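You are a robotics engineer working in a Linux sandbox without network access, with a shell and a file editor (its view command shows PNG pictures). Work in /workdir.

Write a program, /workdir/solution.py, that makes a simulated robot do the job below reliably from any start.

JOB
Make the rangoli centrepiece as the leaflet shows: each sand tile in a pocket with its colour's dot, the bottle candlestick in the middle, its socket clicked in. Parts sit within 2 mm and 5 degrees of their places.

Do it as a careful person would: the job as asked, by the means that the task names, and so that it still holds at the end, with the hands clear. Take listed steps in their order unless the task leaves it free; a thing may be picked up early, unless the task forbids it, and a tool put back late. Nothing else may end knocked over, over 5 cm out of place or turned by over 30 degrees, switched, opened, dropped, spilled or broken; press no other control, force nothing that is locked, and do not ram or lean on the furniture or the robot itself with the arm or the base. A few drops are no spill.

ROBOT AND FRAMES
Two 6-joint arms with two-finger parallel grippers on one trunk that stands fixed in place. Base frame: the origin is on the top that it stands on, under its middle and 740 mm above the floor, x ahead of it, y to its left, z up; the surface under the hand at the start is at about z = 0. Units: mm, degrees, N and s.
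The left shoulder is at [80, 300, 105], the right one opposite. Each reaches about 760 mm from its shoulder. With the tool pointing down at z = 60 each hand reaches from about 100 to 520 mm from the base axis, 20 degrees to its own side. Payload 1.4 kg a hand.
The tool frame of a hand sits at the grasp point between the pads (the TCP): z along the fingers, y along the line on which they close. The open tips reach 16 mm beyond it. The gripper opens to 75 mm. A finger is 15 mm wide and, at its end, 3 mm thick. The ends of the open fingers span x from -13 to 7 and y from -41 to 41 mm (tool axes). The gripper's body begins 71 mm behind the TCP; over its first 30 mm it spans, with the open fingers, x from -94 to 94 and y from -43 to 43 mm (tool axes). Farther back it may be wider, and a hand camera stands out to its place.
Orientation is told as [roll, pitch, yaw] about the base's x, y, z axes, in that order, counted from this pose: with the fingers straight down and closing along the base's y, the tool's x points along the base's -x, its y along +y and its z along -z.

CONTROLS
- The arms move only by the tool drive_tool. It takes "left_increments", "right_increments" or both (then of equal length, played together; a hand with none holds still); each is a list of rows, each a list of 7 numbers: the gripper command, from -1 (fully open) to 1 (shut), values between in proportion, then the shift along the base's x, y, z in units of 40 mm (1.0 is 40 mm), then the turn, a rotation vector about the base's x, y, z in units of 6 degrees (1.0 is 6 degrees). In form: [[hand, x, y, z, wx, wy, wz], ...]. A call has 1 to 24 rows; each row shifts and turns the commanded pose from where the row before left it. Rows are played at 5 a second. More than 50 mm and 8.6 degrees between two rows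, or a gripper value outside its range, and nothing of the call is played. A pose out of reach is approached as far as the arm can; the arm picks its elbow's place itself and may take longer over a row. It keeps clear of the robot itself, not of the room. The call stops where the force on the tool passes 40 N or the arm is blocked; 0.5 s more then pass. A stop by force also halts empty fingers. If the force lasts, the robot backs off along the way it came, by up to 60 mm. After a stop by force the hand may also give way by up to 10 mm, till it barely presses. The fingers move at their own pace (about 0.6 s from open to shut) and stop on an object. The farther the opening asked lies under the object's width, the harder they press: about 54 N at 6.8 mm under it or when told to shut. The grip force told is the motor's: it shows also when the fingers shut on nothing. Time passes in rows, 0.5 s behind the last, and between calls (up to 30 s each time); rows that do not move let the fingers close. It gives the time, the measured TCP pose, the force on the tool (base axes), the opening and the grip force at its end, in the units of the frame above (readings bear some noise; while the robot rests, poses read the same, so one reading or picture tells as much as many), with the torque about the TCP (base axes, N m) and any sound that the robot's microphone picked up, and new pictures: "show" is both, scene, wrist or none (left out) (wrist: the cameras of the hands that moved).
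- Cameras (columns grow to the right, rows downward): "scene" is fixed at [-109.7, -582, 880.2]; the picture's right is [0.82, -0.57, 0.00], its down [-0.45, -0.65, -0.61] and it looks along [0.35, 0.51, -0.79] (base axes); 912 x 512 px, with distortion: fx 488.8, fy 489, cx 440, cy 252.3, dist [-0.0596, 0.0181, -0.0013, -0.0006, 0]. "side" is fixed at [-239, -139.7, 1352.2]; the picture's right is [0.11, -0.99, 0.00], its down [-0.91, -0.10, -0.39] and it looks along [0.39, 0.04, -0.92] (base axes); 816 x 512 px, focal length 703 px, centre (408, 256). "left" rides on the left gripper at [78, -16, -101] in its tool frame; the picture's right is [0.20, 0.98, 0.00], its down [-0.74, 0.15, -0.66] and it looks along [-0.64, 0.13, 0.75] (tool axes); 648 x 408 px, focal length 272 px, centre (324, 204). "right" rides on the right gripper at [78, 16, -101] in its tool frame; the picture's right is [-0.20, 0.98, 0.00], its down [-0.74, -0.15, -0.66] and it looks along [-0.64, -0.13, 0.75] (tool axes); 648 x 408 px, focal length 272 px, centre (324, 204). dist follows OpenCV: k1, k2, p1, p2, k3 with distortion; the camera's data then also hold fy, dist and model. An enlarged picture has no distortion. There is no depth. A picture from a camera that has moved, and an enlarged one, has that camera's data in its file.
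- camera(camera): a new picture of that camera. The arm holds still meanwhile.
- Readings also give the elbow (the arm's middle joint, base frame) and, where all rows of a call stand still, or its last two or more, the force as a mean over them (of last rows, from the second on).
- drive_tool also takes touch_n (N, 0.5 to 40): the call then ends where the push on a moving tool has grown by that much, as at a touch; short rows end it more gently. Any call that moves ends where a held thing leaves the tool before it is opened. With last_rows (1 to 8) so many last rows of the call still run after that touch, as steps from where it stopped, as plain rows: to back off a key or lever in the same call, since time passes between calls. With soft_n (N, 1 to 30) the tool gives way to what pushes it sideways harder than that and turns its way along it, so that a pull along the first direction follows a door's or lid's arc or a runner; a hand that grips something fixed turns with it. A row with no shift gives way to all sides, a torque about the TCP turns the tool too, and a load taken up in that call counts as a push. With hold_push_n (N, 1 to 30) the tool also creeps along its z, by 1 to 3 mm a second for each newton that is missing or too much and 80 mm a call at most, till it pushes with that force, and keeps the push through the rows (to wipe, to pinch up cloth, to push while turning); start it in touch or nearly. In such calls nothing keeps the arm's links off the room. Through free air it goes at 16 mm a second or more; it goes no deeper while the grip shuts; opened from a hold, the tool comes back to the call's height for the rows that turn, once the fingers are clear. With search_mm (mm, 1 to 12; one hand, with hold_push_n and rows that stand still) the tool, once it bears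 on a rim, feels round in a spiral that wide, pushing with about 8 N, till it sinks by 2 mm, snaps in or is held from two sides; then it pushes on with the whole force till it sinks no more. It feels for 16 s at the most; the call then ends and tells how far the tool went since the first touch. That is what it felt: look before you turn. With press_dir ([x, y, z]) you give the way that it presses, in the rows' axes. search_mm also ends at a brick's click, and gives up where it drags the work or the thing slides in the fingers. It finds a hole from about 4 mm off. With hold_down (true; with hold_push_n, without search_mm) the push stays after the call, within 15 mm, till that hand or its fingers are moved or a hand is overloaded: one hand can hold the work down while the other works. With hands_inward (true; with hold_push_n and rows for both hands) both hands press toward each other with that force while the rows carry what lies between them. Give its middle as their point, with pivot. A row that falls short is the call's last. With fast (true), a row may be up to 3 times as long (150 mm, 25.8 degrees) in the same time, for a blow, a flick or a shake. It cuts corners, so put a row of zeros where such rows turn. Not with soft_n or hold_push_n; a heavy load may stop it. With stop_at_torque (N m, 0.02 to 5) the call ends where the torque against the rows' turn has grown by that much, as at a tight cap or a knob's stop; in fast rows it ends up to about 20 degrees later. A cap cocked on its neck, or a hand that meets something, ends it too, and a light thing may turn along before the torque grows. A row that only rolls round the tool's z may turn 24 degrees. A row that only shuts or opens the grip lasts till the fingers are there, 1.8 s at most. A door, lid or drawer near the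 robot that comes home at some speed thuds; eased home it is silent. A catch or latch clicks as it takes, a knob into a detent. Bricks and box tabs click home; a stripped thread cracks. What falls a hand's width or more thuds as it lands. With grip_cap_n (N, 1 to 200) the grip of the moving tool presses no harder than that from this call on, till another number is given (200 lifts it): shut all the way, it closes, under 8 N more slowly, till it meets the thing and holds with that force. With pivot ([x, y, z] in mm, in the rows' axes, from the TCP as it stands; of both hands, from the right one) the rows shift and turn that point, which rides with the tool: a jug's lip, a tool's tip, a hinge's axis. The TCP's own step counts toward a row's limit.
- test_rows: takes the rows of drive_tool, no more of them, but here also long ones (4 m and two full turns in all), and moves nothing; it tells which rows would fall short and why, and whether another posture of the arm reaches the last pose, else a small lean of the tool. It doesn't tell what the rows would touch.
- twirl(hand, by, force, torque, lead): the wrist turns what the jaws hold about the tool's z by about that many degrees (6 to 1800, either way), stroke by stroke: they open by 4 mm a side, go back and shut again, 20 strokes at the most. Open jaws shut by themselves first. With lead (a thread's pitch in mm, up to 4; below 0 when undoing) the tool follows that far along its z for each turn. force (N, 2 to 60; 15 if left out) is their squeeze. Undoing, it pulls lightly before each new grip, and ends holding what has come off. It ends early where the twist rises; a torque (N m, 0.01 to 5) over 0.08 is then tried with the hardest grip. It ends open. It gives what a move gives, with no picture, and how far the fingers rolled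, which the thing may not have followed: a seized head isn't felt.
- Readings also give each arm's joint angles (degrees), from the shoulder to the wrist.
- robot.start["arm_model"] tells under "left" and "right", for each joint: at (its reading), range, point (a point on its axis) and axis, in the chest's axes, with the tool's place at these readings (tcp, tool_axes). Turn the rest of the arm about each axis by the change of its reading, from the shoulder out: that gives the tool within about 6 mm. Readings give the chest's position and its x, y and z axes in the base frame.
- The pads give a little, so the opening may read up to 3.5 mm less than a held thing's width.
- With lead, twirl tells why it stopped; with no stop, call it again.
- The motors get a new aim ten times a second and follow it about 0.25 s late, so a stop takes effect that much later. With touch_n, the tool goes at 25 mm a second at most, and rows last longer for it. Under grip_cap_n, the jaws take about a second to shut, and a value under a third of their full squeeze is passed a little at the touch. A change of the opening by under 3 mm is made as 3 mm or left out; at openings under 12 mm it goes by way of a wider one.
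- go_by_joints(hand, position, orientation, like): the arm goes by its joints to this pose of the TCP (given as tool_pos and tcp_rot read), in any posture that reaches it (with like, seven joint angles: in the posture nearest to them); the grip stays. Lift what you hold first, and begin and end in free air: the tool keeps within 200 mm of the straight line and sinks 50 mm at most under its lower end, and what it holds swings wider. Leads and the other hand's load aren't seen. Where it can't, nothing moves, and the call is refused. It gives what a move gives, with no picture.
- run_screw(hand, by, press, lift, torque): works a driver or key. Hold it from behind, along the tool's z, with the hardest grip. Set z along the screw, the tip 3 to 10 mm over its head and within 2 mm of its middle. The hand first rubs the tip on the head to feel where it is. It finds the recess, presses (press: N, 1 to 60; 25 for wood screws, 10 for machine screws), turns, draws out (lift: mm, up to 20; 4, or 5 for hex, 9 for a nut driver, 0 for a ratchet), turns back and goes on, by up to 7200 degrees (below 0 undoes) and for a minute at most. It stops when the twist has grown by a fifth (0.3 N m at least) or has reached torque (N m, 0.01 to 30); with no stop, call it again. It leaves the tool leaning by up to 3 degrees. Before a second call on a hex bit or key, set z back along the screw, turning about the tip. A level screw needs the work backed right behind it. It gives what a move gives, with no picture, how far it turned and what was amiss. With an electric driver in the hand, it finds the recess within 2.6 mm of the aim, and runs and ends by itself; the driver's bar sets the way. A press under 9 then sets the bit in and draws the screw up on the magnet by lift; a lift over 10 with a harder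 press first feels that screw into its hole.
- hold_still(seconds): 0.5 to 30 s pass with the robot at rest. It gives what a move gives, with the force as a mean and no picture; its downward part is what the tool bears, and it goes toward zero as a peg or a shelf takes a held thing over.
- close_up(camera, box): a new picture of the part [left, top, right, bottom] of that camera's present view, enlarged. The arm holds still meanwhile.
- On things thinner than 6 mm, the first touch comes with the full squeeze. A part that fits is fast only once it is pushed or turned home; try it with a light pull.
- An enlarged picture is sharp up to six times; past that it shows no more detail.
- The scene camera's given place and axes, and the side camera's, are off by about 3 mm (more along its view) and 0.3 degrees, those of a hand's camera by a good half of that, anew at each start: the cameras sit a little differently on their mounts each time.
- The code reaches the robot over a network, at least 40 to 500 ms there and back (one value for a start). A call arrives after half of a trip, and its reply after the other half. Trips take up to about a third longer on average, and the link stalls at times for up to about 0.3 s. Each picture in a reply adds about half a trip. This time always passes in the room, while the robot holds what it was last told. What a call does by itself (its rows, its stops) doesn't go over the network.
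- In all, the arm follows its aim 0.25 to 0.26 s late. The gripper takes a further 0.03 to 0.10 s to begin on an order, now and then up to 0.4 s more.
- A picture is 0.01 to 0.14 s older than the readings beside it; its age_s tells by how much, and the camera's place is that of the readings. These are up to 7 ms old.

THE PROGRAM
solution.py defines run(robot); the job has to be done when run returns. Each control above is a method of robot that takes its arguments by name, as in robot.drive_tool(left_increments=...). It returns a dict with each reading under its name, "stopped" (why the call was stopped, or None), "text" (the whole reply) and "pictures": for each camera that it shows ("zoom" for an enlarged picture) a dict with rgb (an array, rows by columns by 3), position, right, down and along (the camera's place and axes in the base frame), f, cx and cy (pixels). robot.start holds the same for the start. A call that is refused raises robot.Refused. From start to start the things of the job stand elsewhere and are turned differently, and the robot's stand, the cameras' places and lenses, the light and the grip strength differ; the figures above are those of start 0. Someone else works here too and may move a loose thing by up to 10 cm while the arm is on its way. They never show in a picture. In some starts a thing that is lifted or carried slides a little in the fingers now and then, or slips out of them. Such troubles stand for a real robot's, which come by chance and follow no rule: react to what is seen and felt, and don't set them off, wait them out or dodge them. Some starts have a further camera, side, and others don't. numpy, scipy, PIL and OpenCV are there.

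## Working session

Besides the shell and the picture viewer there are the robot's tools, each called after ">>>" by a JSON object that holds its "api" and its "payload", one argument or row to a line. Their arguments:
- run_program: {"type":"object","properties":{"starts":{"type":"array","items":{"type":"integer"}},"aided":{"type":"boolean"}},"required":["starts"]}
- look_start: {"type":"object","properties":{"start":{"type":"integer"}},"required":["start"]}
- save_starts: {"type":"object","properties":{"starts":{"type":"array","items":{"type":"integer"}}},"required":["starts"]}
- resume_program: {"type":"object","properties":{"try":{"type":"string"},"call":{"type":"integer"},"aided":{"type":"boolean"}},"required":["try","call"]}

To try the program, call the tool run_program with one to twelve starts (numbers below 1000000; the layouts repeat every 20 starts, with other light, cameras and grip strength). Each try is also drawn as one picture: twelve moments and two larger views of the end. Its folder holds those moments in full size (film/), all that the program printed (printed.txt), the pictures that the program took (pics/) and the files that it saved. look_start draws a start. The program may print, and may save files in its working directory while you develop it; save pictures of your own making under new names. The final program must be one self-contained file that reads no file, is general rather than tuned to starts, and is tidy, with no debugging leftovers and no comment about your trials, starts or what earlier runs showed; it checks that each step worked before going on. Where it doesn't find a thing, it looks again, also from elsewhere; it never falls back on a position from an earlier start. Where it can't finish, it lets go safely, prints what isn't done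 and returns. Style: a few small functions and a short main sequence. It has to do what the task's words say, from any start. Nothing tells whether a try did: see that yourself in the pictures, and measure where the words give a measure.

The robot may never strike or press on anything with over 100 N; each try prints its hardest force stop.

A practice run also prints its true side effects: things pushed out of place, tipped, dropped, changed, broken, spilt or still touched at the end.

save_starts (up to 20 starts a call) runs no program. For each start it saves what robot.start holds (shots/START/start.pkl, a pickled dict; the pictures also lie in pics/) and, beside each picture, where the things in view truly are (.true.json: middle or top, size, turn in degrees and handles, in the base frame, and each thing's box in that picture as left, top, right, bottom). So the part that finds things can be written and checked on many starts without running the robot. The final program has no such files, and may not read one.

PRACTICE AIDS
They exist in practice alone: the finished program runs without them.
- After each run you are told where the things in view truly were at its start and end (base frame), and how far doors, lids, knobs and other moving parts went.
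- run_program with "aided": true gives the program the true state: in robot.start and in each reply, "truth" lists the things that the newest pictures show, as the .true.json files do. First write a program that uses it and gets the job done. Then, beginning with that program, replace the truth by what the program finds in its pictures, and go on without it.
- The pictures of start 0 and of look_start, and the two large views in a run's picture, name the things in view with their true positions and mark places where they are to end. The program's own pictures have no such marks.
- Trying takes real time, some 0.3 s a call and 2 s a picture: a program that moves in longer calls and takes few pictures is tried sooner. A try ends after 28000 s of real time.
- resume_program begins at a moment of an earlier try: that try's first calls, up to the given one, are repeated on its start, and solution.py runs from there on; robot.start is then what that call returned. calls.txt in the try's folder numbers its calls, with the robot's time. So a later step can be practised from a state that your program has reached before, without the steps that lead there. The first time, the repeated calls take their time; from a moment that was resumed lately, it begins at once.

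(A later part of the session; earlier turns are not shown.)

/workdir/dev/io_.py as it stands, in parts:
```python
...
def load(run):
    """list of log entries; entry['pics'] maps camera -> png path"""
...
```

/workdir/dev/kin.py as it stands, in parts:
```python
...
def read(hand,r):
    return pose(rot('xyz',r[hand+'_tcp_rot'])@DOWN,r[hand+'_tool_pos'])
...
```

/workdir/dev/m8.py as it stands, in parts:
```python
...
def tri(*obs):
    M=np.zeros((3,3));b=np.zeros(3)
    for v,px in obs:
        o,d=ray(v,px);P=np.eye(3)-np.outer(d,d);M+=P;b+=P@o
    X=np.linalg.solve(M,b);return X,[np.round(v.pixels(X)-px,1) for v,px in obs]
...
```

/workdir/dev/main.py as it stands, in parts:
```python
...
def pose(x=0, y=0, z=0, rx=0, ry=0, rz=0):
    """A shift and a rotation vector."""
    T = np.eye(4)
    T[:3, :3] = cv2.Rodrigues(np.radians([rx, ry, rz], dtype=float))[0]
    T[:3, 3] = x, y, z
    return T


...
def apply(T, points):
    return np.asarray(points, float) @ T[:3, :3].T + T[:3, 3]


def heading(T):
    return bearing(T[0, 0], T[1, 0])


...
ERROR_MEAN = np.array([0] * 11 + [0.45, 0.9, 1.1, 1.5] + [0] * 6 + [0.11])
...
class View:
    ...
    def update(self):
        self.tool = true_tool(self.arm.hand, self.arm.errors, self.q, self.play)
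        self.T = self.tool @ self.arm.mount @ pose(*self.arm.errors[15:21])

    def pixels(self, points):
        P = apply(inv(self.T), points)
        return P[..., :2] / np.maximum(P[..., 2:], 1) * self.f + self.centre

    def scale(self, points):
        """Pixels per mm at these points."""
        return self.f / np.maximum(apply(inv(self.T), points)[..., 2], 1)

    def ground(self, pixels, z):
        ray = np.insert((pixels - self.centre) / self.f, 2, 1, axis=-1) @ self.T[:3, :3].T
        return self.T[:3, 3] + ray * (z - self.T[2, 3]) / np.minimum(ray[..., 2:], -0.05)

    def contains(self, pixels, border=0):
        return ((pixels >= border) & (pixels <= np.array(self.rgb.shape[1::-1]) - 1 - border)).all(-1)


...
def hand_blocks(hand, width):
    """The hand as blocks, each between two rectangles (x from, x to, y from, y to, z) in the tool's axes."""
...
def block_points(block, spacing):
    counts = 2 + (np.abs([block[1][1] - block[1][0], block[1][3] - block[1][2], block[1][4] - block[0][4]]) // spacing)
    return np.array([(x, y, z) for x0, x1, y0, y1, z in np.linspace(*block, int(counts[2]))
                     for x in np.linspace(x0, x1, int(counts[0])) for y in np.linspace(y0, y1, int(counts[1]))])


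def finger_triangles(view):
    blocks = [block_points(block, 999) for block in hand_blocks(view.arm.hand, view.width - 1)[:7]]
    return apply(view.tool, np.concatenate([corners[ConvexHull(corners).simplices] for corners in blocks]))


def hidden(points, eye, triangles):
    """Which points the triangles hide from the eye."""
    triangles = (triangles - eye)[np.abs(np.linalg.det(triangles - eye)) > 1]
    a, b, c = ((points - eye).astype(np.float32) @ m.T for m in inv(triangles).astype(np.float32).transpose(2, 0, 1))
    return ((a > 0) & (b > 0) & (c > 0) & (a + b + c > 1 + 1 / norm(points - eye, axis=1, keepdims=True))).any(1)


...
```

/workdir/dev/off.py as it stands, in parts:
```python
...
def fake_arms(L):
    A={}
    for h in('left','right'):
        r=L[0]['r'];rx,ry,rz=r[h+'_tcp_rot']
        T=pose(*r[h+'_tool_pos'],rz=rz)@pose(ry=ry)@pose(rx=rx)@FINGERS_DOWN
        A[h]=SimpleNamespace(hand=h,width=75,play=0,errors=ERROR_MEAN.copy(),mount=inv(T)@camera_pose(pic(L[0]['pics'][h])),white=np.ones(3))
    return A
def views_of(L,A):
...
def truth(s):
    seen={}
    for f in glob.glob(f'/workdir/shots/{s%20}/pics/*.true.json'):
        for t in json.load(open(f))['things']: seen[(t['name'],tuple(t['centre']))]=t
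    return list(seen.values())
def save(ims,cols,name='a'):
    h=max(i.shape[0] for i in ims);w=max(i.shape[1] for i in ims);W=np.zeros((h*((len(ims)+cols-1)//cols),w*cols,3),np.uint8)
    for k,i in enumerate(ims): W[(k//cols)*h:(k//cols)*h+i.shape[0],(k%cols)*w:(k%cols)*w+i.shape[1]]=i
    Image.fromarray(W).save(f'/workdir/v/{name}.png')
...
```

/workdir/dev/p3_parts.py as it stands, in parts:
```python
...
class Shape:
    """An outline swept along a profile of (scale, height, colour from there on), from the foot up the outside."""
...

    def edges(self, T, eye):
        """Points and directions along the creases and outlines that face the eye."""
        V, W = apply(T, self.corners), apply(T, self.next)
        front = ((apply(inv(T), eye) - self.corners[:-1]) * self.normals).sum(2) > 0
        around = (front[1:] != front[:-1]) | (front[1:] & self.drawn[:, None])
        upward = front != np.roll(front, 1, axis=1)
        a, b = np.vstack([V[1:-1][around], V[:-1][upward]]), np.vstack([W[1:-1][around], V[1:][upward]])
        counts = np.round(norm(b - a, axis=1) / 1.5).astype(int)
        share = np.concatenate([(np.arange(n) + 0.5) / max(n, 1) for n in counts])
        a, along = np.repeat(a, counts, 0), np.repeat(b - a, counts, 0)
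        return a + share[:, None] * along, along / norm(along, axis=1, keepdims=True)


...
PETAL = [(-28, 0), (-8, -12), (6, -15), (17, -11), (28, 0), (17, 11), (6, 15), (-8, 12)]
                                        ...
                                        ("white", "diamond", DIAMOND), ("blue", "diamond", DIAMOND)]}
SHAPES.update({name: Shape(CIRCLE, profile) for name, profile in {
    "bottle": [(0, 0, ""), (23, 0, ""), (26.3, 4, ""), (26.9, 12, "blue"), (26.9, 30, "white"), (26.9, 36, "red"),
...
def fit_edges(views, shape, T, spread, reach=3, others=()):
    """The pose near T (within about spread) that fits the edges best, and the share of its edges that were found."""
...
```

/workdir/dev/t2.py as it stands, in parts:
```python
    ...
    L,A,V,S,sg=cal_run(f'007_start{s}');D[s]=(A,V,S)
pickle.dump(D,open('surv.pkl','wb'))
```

```bash
cd /workdir/dev && python3 - <<'E'
s=open('p3_parts.py').read()
a=s.index('PETAL = ');b=s.index('SHAPES.update')
s=s[:a]+'''PETAL = [(-27.7, 0), (-8, -12), (6, -15), (17, -11.3), (27.9, 0), (17, 11.3), (6, 15), (-8, 12)]
DIAMOND = [(-19.8, 0), (0, -12), (19.8, 0), (0, 12)]
TILES = {"yellow petal": PETAL, "red petal": PETAL, "white diamond": DIAMOND, "blue diamond": DIAMOND}
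SHAPES = {kind: Shape(outline, [(0, 0, ""), (0.9, 0, ""), (1, 1.5, "wood"), (1, 9, kind.split()[0]),
                                (1, 18, kind.split()[0]), (0, 18, "")]) for kind, outline in TILES.items()}
'''+s[b:]
s=s.replace('''    def edges(self, T, eye):''','''    def facing(self, T, eye):
        return ((apply(inv(T), eye) - self.corners[:-1]) * self.normals).sum(2) > 0

    def patch(self, T, eye, colour):
        """Corners of the faces of this colour that face the eye."""
        faces = self.facing(T, eye) & (self.colours == colour)[:, None]
        return apply(T, np.vstack([V[rings][faces] for V in (self.corners, self.next) for rings in np.s_[:-1, 1:]]))

    def edges(self, T, eye):''')
s=s.replace('''        V, W = apply(T, self.corners), apply(T, self.next)
        front = ((apply(inv(T), eye) - self.corners[:-1]) * self.normals).sum(2) > 0
''','''        V, W, front = apply(T, self.corners), apply(T, self.next), self.facing(T, eye)
''')
open('p3_parts.py','w').write(s)
E
cat > p4_find.py <<'E'


# ---------------------------------------------------------------- finding parts by their colours

TABLE_GREEN = np.array([160, 185, 157])
# Greenness and warmth, each from and to, and the least brightness, with the table's green as the standard.
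COLOURS = {"green": (0.14, 0.5, -0.2, 0.25, 60), "white": (-0.13, 0.12, -0.12, 0.2, 165),
           "cream": (-0.12, 0.2, 0.13, 0.5, 125), "red": (-1.1, -0.45, 0.45, 1, 70), "blue": (-1, -0.2, -1, -0.45, 50),
           "yellow": (0.22, 1, 0.45, 1, 90), "orange": (-0.42, 0.15, 0.35, 1, 70), "brass": (-0.25, 0.8, 0.58, 1, 30)}
KEY_COLOUR = {"bottle": "red", "ring": "orange", "socket": "brass", "dish": "white", "candle": "cream",
              **{kind: kind.split()[0] for kind in TILES}}


def tints(rgb):
    r, g, b = np.moveaxis(rgb, -1, 0)
    brightness = np.maximum(np.maximum(r, g), b) + 1
    return (2 * g - r - b) / brightness, (r - b) / brightness, brightness


def colour_masks(view):
    """For each colour, the pixels that have it."""
    rgb = cv2.GaussianBlur(view.rgb.astype(np.float32), (0, 0), 0.7)
    green, warm, bright = tints(rgb)
    table = (green > 0.15) & (warm < 0.35) & (warm < green) & (bright > 90)
    if table.sum() > 1000:
        view.arm.gain = TABLE_GREEN / np.median(rgb[table], axis=0)
    green, warm, bright = tints(rgb * view.arm.gain.astype(np.float32))
    return {colour: ((green > a) & (green < b) & (warm > c) & (warm < d) & (bright > least)).astype(np.uint8)
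            for colour, (a, b, c, d, least) in COLOURS.items()}


def outline_of(pixels):
    """The convex outline of the pixels, its area and its middle."""
    hull = cv2.convexHull(np.float32(pixels))
    m = cv2.moments(hull)
    return hull, m["m00"], np.array([m["m10"], m["m01"]]) / (m["m00"] + 1e-9)


def blobs(view, mask):
    contours = cv2.findContours(cv2.morphologyEx(mask, cv2.MORPH_OPEN, np.ones((3, 3))), cv2.RETR_EXTERNAL,
                                cv2.CHAIN_APPROX_SIMPLE)[0]
    return [outline_of(np.vstack([c[:, 0] + nudge for nudge in product((-0.4, 0.4), repeat=2)])) for c in contours]


def lay_on_blob(view, kind, T, blob):
    """Slide a part, resting as T, under a blob; gives how well their outlines agree and the pose."""
    hull, area, middle = blob
    T, shape = T.copy(), SHAPES[kind]
    height = T[2, 3] + T[2, 2] * shape.height / 2
    T[:2, 3] = view.ground(middle, height)[:2] - T[:2, 2] * shape.height / 2
    for _ in range(3):
        points = shape.patch(T, view.T[:3, 3], KEY_COLOUR[kind])
        model, size, centre = outline_of(view.pixels(points)) if len(points) else (None, 0, None)
        if not 0.4 < size / area < 2.5:
            return 0, T
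        T[:3, 3] += view.ground(middle, height) - view.ground(centre, height)
    shared = cv2.intersectConvexConvex(hull, model + np.float32(middle - centre))[0]
    return shared / (area + size - shared), T


def rest_poses(kind):
    return [pose(rz=turn) for turn in range(0, {"petal": 360, "diamond": 180}.get(kind.split()[-1], 1), 12)]


def find_parts(view, floor, kinds=SHAPES):
    """The parts that a picture seems to show, each with a score up to 1."""
    masks, found = colour_masks(view), []
    for kind in kinds:
        for blob in blobs(view, masks[KEY_COLOUR[kind]]):
            place = view.ground(blob[2], SHAPES[kind].height / 2)
            if not 40 < blob[1] / view.scale(place) ** 2 < 4000 or floor(place) is None:
                continue
            agreement, T = max((lay_on_blob(view, kind, pose(z=floor(place)) @ rest, blob) for rest in rest_poses(kind)),
                               key=lambda fit: fit[0])
            if agreement > 0.55:
                T, share = fit_edges([view], SHAPES[kind], T, [3, 3, 3, 1, 1, 5])
                found.append(SimpleNamespace(kind=kind, T=T, score=agreement * share, a=agreement, s=share, view=view))
    return found
E
cat > t4.py <<'E'
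from off import *
import pickle,time
D=pickle.load(open('surv.pkl','rb'))
NM={'striped stubby bottle':'bottle','orange neck ring':'ring','drip dish':'dish'}
floor=lambda p: 3 if 90<p[0]<600 and abs(p[1])<700 else None
for s,(A,V,S) in D.items():
    for a in A.values(): a.gain=np.ones(3)
    t=time.time();F=[f for v in V.values() for f in find_parts(v,floor)];t=time.time()-t
    tr=[(NM.get(x['name'],x['name'].replace(' tile','')),x) for x in truth(s) if 'slate' not in x['name']]
    out=[]
    for k,x in tr:
        m=[f for f in F if f.kind==k and norm(f.T[:2,3]-x['centre'][:2])<28];F=[f for f in F if not any(f is g for g in m)]
        if not m: out.append(f'MISS {k} {x["centre"]}');continue
        b=max(m,key=lambda f:f.score);dy=(heading(b.T)-x['yaw']+(180 if 'petal' in k else 90))%(360 if 'petal' in k else 180)-(180 if 'petal' in k else 90)
        if b.score<.75 or (k in TILES and abs(dy)>6): out.append(f'{k} n{len(m)} {b.a:.2f}*{b.s:.2f} {dy:.0f}')
    print(s,round(t,1),len(tr),out)
    print('    ',[f'{f.kind} {f.T[0,3]:.0f},{f.T[1,3]:.0f} {f.a:.2f}*{f.s:.2f}' for f in sorted(F,key=lambda f:-f.score) if f.score>.45])
E
python3 t4.py
```

```text
1 4.4 15 ['white diamond n2 0.72*0.92 0', 'white diamond n2 0.75*0.97 -3', 'bottle n2 0.59*0.98 -49']
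     ['candle 302,-471 0.80*0.97', 'candle 304,-473 0.81*0.95', 'socket 370,-501 0.84*0.89', 'socket 368,-498 0.94*0.78', 'socket 374,-501 0.88*0.83', 'candle 303,-471 0.82*0.89', 'candle 306,-486 0.78*0.88', 'socket 364,-487 0.69*0.90', 'red petal 523,-403 0.79*0.70', 'red petal 507,-405 0.83*0.65', 'red petal 503,-395 0.83*0.59', 'red petal 528,-455 0.68*0.71', 'blue diamond 486,-380 0.68*0.70', 'blue diamond 482,-393 0.74*0.64']
2 4.2 15 ['white diamond n2 0.65*0.87 1', 'white diamond n2 0.75*0.95 1', 'bottle n4 0.76*0.87 82', 'dish n2 0.93*0.79 89']
     ['socket 426,-434 0.95*0.77', 'socket 424,-429 0.93*0.77', 'socket 430,-434 0.88*0.81', 'candle 300,-340 0.71*0.93', 'socket 428,-430 0.85*0.75', 'candle 299,-338 0.59*0.98', 'red petal 453,-281 0.79*0.73', 'candle 301,-342 0.63*0.88', 'yellow petal 485,-297 0.84*0.63', 'white diamond 298,-409 0.73*0.69', 'red petal 454,-288 0.76*0.65', 'red petal 472,-338 0.71*0.69', 'blue diamond 417,-280 0.75*0.61', 'blue diamond 433,-276 0.65*0.71']
4 3.9 15 ['MISS blue diamond [515.0, 279.0, 9.0]', 'bottle n1 0.57*0.86 -27', 'dish n4 0.78*0.95 -39']
     ['socket 197,-428 0.84*0.94', 'blue diamond 507,-364 0.80*0.80', 'socket 197,-414 0.63*0.98', 'red petal 520,-396 0.73*0.83', 'blue diamond 496,-336 0.66*0.88', 'yellow petal 578,-419 0.68*0.83', 'red petal 540,-433 0.78*0.70', 'red petal 515,-383 0.83*0.66', 'red petal 533,-384 0.82*0.66', 'yellow petal 200,-441 0.64*0.84', 'yellow petal 196,-442 0.71*0.73', 'socket 199,-434 0.65*0.78', 'red petal 512,-377 0.81*0.59']
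7 5.0 15 ['bottle n3 0.62*0.96 -59']
     ['socket 385,-463 0.94*0.94', 'ring 231,-527 0.85*0.99', 'socket 383,-465 0.88*0.93', 'candle 325,-568 0.86*0.94', 'ring 228,-517 0.85*0.94', 'candle 326,-569 0.81*0.95', 'socket 386,-466 0.82*0.88', 'socket 385,-463 0.71*0.86', 'socket 367,-495 0.71*0.85', 'red petal 550,-507 0.84*0.70', 'white diamond 549,-398 0.74*0.80', 'red petal 545,-514 0.79*0.72', 'blue diamond 513,-509 0.77*0.72', 'white diamond 248,-624 0.69*0.78', 'red petal 555,-524 0.61*0.87', 'red petal 561,-520 0.72*0.72', 'dish 243,-639 0.67*0.78', 'dish 247,-649 0.58*0.82', 'socket 244,-472 0.77*0.61', 'blue diamond 517,-493 0.72*0.64']
8 5.5 15 ['white diamond n2 0.77*0.96 0', 'bottle n5 0.78*0.92 19']
     ['socket 306,-523 0.95*0.95', 'ring 247,-434 0.90*1.00', 'socket 310,-525 0.95*0.87', 'socket 307,-521 0.82*0.90', 'white diamond 282,-577 0.81*0.81', 'socket 299,-506 0.69*0.92', 'candle 480,-414 0.64*0.94', 'red petal 376,-506 0.81*0.70', 'socket 246,-452 0.77*0.71', 'red petal 388,-510 0.74*0.72', 'red petal 379,-530 0.67*0.73', 'red petal 387,-513 0.67*0.72', 'yellow petal 388,-517 0.68*0.70', 'blue diamond 434,-71 0.67*0.69', 'blue diamond 358,-491 0.68*0.67']
12 4.7 15 ['bottle n3 0.72*0.97 -85', 'dish n3 0.78*0.94 78']
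     ['socket 194,-260 0.87*0.90', 'socket 194,-258 0.79*0.85', 'yellow petal 192,-257 0.84*0.72', 'yellow petal 193,-260 0.83*0.70', 'white diamond 302,-300 0.76*0.61', 'red petal 307,-378 0.65*0.70']
13 3.7 15 ['white diamond n1 0.59*0.82 21', 'white diamond n2 0.69*0.97 2', 'white diamond n2 0.76*0.93 1']
     ['socket 236,-423 0.96*0.97', 'socket 235,-430 0.84*0.88', 'socket 234,-424 0.75*0.94', 'yellow petal 241,-455 0.72*0.85', 'candle 480,-192 0.62*0.98', 'blue diamond 376,-265 0.83*0.69', 'red petal 394,-315 0.64*0.84', 'red petal 408,-268 0.77*0.70', 'yellow petal 235,-442 0.75*0.69', 'red petal 387,-270 0.77*0.67', 'blue diamond 521,-323 0.77*0.63', 'ring 444,-290 0.86*0.55', 'yellow petal 402,-272 0.74*0.62', 'red petal 410,-271 0.66*0.70']
17 4.4 15 ['white diamond n3 0.86*0.80 0', 'white diamond n2 0.74*0.84 -1', 'white diamond n9 0.82*0.87 1', 'bottle n3 0.68*0.91 87', 'dish n2 0.89*0.74 83']
     ['socket 254,-207 0.93*0.88', 'candle 436,-21 0.71*0.97', 'red petal 340,-169 0.88*0.75', 'blue diamond 311,-128 0.86*0.75', 'socket 254,-207 0.84*0.76', 'candle 440,-18 0.61*0.97', 'socket 442,-207 0.83*0.69', 'ring 543,-21 0.80*0.71', 'candle 435,-21 0.55*0.97', 'candle 437,-23 0.62*0.85', 'red petal 329,-129 0.80*0.66', 'red petal 322,-151 0.80*0.65', 'yellow petal 327,-138 0.76*0.63', 'red petal 321,-131 0.79*0.60', 'blue diamond 469,-57 0.75*0.62', 'red petal 312,-141 0.61*0.76', 'socket 520,-35 0.67*0.69']
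```

```bash
cd /workdir/dev && cat > opt_survey.py <<'E'
from off import *
import pickle,sys
D=pickle.load(open('surv.pkl','rb'));A,V,S=D[1]
X,Y=np.meshgrid(np.arange(120,570,20.),np.arange(-660,520,20.),indexing='ij')
P=np.c_[X.ravel(),Y.ravel(),np.full(X.size,15.)]
use=(np.hypot(P[:,0]-60,np.abs(P[:,1])-300)<560)&(np.hypot(P[:,0]-60,np.abs(P[:,1])-300)>120);P=P[use]
def qual(h,q,width):
    v=[v for v in V.values() if v.arm.hand==h][0];v.arm.errors=ERROR_MEAN.copy();v.q=np.array(q,float);v.width=width;v.update()
    pts=apply(v.tool,np.vstack([block_points(b,999) for b in hand_blocks(h,width)]))
    if (pts[:,2]<np.maximum(188,1.9*(pts[:,0]-440))).any(): return None
    ok=np.ones(len(P),bool);tr=finger_triangles(v)
    for d in [(25,0,0),(-25,0,0),(0,25,0),(0,-25,0)]:
        ok&=v.contains(v.pixels(P+d),3)&~hidden(P+d,v.T[:3,3],tr)
    ray=v.T[:3,3]-P;el=ray[:,2]/norm(ray,axis=1)
    return ok*np.minimum(272/norm(ray,axis=1)*el,.7)/.7*(el>.5)
for width in (0,75):
    C=[]
    for a,b,c,e,g in product(range(-60,61,15),range(-50,20,10),range(60,140,10),(-20,0,20),(-90,0,90)):
        if (g==0)!=(e==0): continue
        r=qual('right',[a,b,c,84,e,g],width)
        if r is None: continue
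        l=qual('left',[-a,b,c,84,-e,-g],width)
        C.append(((a,b,c,e,g),r,l))
    for only0 in (True,False):
        CC=[c for c in C if c[0][4]==0 or not only0]
        f=lambda tot:(1-np.exp(-tot*1.2)).mean()
        sel=[]
        for it in range(40):
            if len(sel)==7: sel.pop(0)
            tot=sum((c[1]+c[2] for c in sel),np.zeros(len(P)))
            sel.append(max(CC,key=lambda c:f(tot+c[1]+c[2])))
        tot=sum(c[1]+c[2] for c in sel);cnt=sum((c[1]>0)*1+(c[2]>0) for c in sel)
        print(width,only0,round(f(tot),3),np.bincount(cnt)[:4]/len(P),sorted(c[0] for c in sel))
E
time python3 opt_survey.py
```

```text
0 True 0.887 [0.   0.02 0.25 0.23] [(-30, -40, 110, 0, 0), (-30, -20, 100, 0, 0), (-15, 10, 70, 0, 0), (0, -10, 90, 0, 0), (45, -20, 100, 0, 0), (60, 10, 60, 0, 0), (60, 10, 70, 0, 0)]
0 False 0.953 [0.   0.   0.02 0.02] [(-45, -20, 60, -20, 90), (-45, -10, 60, -20, 90), (45, -40, 90, 20, 90), (45, -40, 90, 20, 90), (45, -30, 60, -20, 90), (45, -30, 60, -20, 90), (60, 10, 70, 20, -90)]
75 True 0.878 [0.   0.05 0.19 0.3 ] [(-30, -40, 110, 0, 0), (-30, -20, 100, 0, 0), (-15, -20, 100, 0, 0), (-15, 10, 70, 0, 0), (45, -20, 100, 0, 0), (45, 0, 80, 0, 0), (60, 10, 60, 0, 0)]
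75 False 0.944 [0.   0.01 0.02 0.04] [(-45, -30, 90, -20, 90), (-30, -20, 100, 0, 0), (-30, -10, 80, 20, -90), (45, 0, 60, -20, 90), (60, -10, 60, -20, 90), (60, -10, 70, 20, -90), (60, 0, 60, 20, -90)]
real	0m35.806s
user	0m26.581s
sys	0m9.235s
```

```bash
cd /workdir/dev && python3 - <<'E'
from off import *
import pickle
E,S=pickle.load(open('/workdir/dev/cal005b.pkl','rb'))
L=load('006_start0');A=fake_arms(L)
for h in A:A[h].errors=E[h]
V=views_of(L,A)
D=pickle.load(open('surv.pkl','rb'))
L=load('007_start2');V2=D[2][1];k=list(V2)
L8=load('008_start0');V8=views_of(L8,A)
save([cv2.resize(v.rgb,None,fx=1.5,fy=1.5,interpolation=cv2.INTER_CUBIC) for v in (V[15],V[14],V8[22],V2[k[3]])],2)
print(k)
E
```

```text
[9, 10, 11, 12, 13, 14, 16, 17, 18, 19, 20, 21]
```

View /workdir/v/a.png

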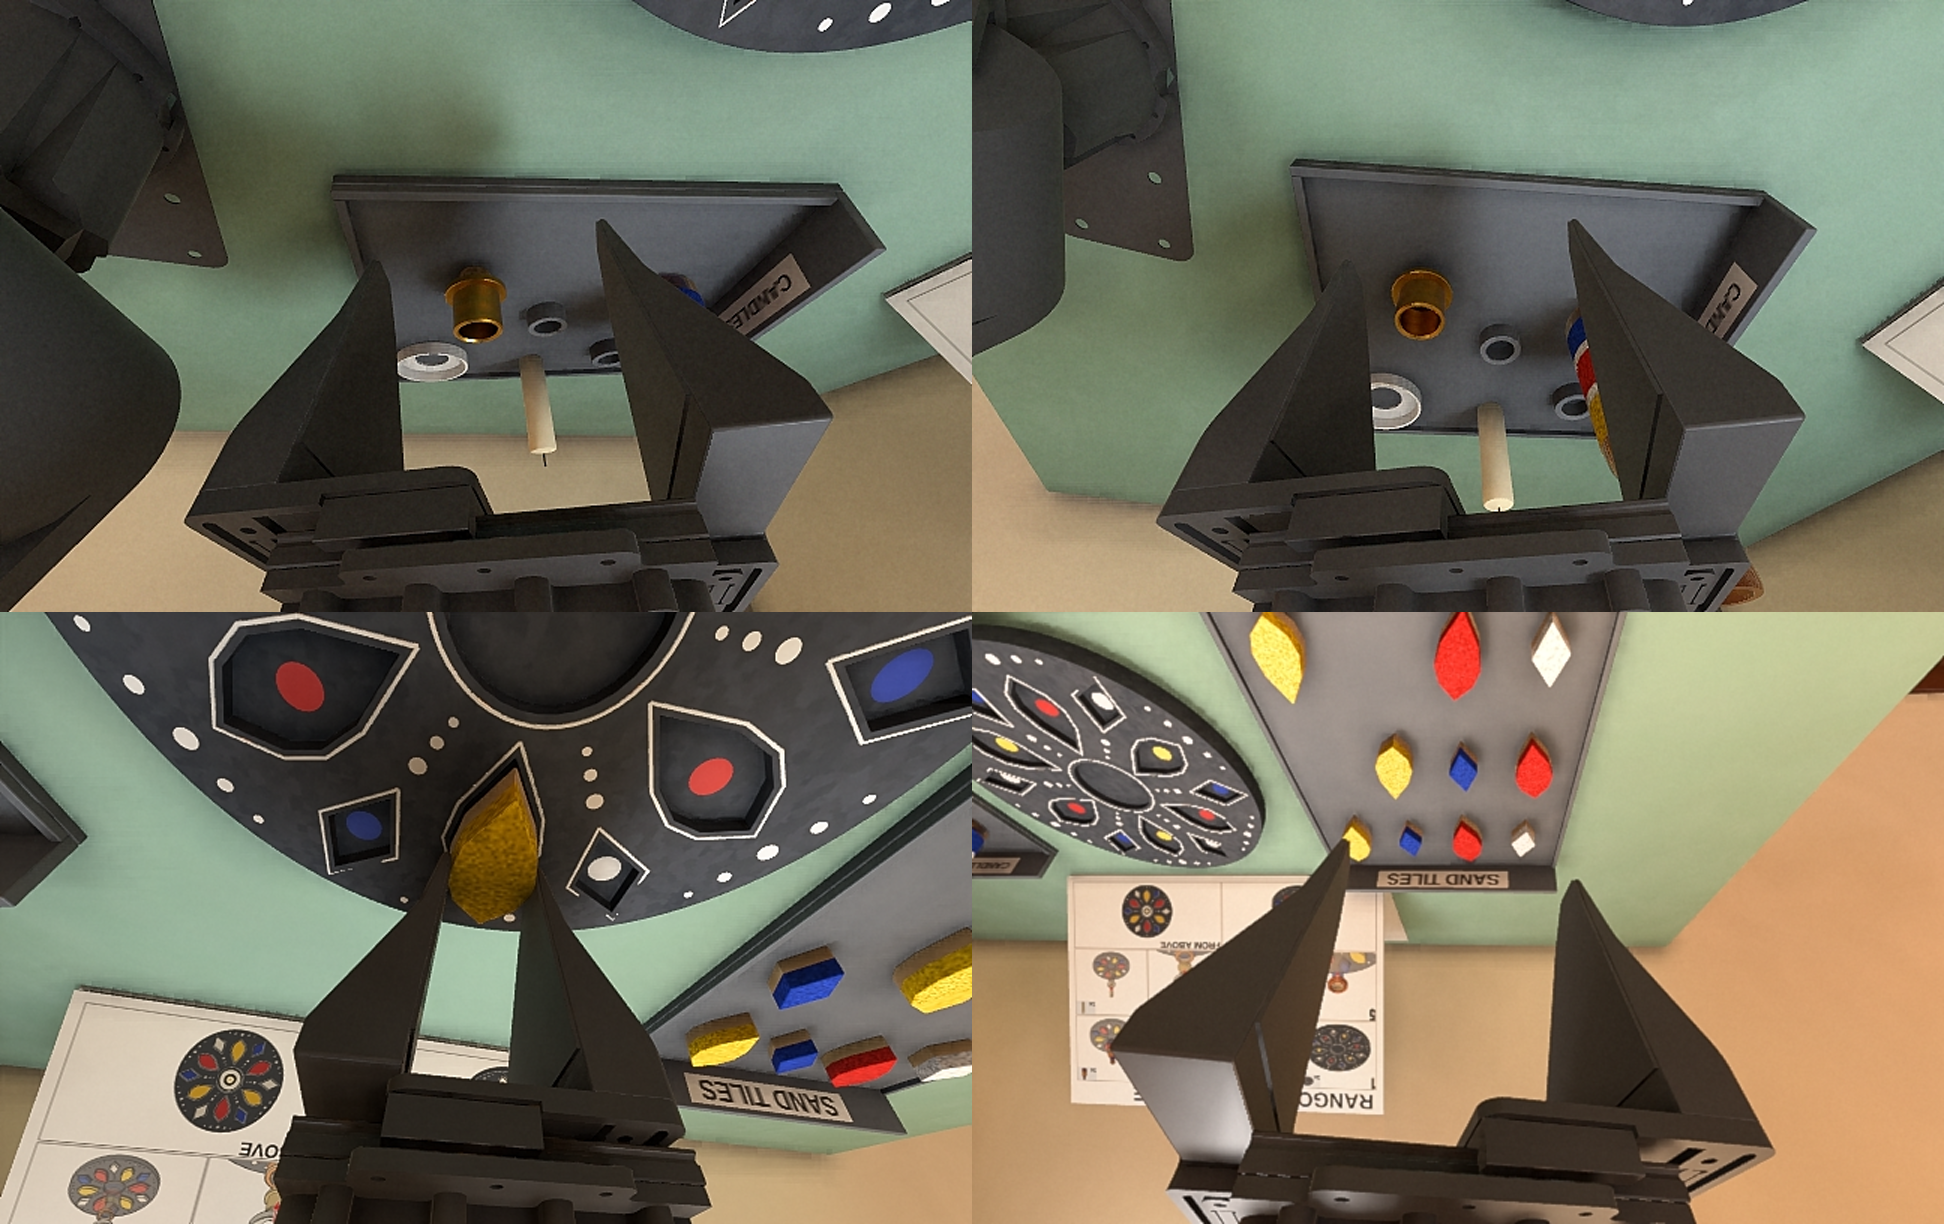

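```bash
cd /workdir/dev && python3 - <<'E'
from m8 import *
a,b=V[15],V[14]
for nm,p,q in [('near corner top',(333,186),(1291,166)),('wall top outer',(885,247),(1817,229)),('wall top inner',(877,252),(1808,234)),('wall/rim',(833,202),(1760,203)),('holder1',(547,326),(1500,350))]:
    print(nm,*tri((a,P(*p)),(b,P(*q))))
print(a.ground(P(333,175),0),a.ground(P(839,184),0),a.ground(P(886,295),0),b.ground(P(1862,341),0))
print(a.ground(P(480,380),14),a.ground(P(620,376),14))
print('holders',b.ground(P(1500,350),18),b.ground(P(1576,408),18),b.ground(P(1480,350),18),b.ground(P(1521,350),18))
D=pickle.load(open('surv.pkl','rb'));v=D[2][1][12]
print(v.ground(P(1557,891),44),v.ground(P(1346,890),44),v.ground(P(1555,866),14),v.ground(P(1624,615),14),v.ground(P(1205,615),14),v.ground(P(1068,876),0))
E
```

```text
near corner top [ 143.61 -319.67    5.8 ] [array([-0.6,  0.2]), array([ 0.5, -0.1])]
wall top outer [ 377.95 -258.55   39.15] [array([-0.3,  0.1]), array([ 0.3, -0.1])]
wall top inner [ 374.69 -261.19   40.7 ] [array([-1.1,  0.2]), array([ 0.9, -0.4])]
wall/rim [ 371.44 -262.46    9.44] [array([-0.7,  0.2]), array([ 0.6, -0.2])]
holder1 [ 282.47 -396.07   17.02] [array([-0.2,  0.1]), array([ 0.2, -0.1])]
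[ 143.26 -318.79    0.  ] [ 376.92 -257.86    0.  ] [ 535.82 -325.26    0.  ] [ 532.49 -325.4     0.  ]
[ 273.07 -505.08   14.  ] [ 399.52 -475.89   14.  ]
holders [ 281.85 -395.27   18.  ] [ 360.04 -435.6    18.  ] [ 269.58 -399.18   18.  ] [ 294.77 -391.14   18.  ]
[509.03 371.11  44.  ] [508.11 131.87  44.  ] [503.21 370.49  14.  ] [249.1  367.47  14.  ] [242.79 114.59  14.  ] [ 545.13 -257.33    0.  ]
```

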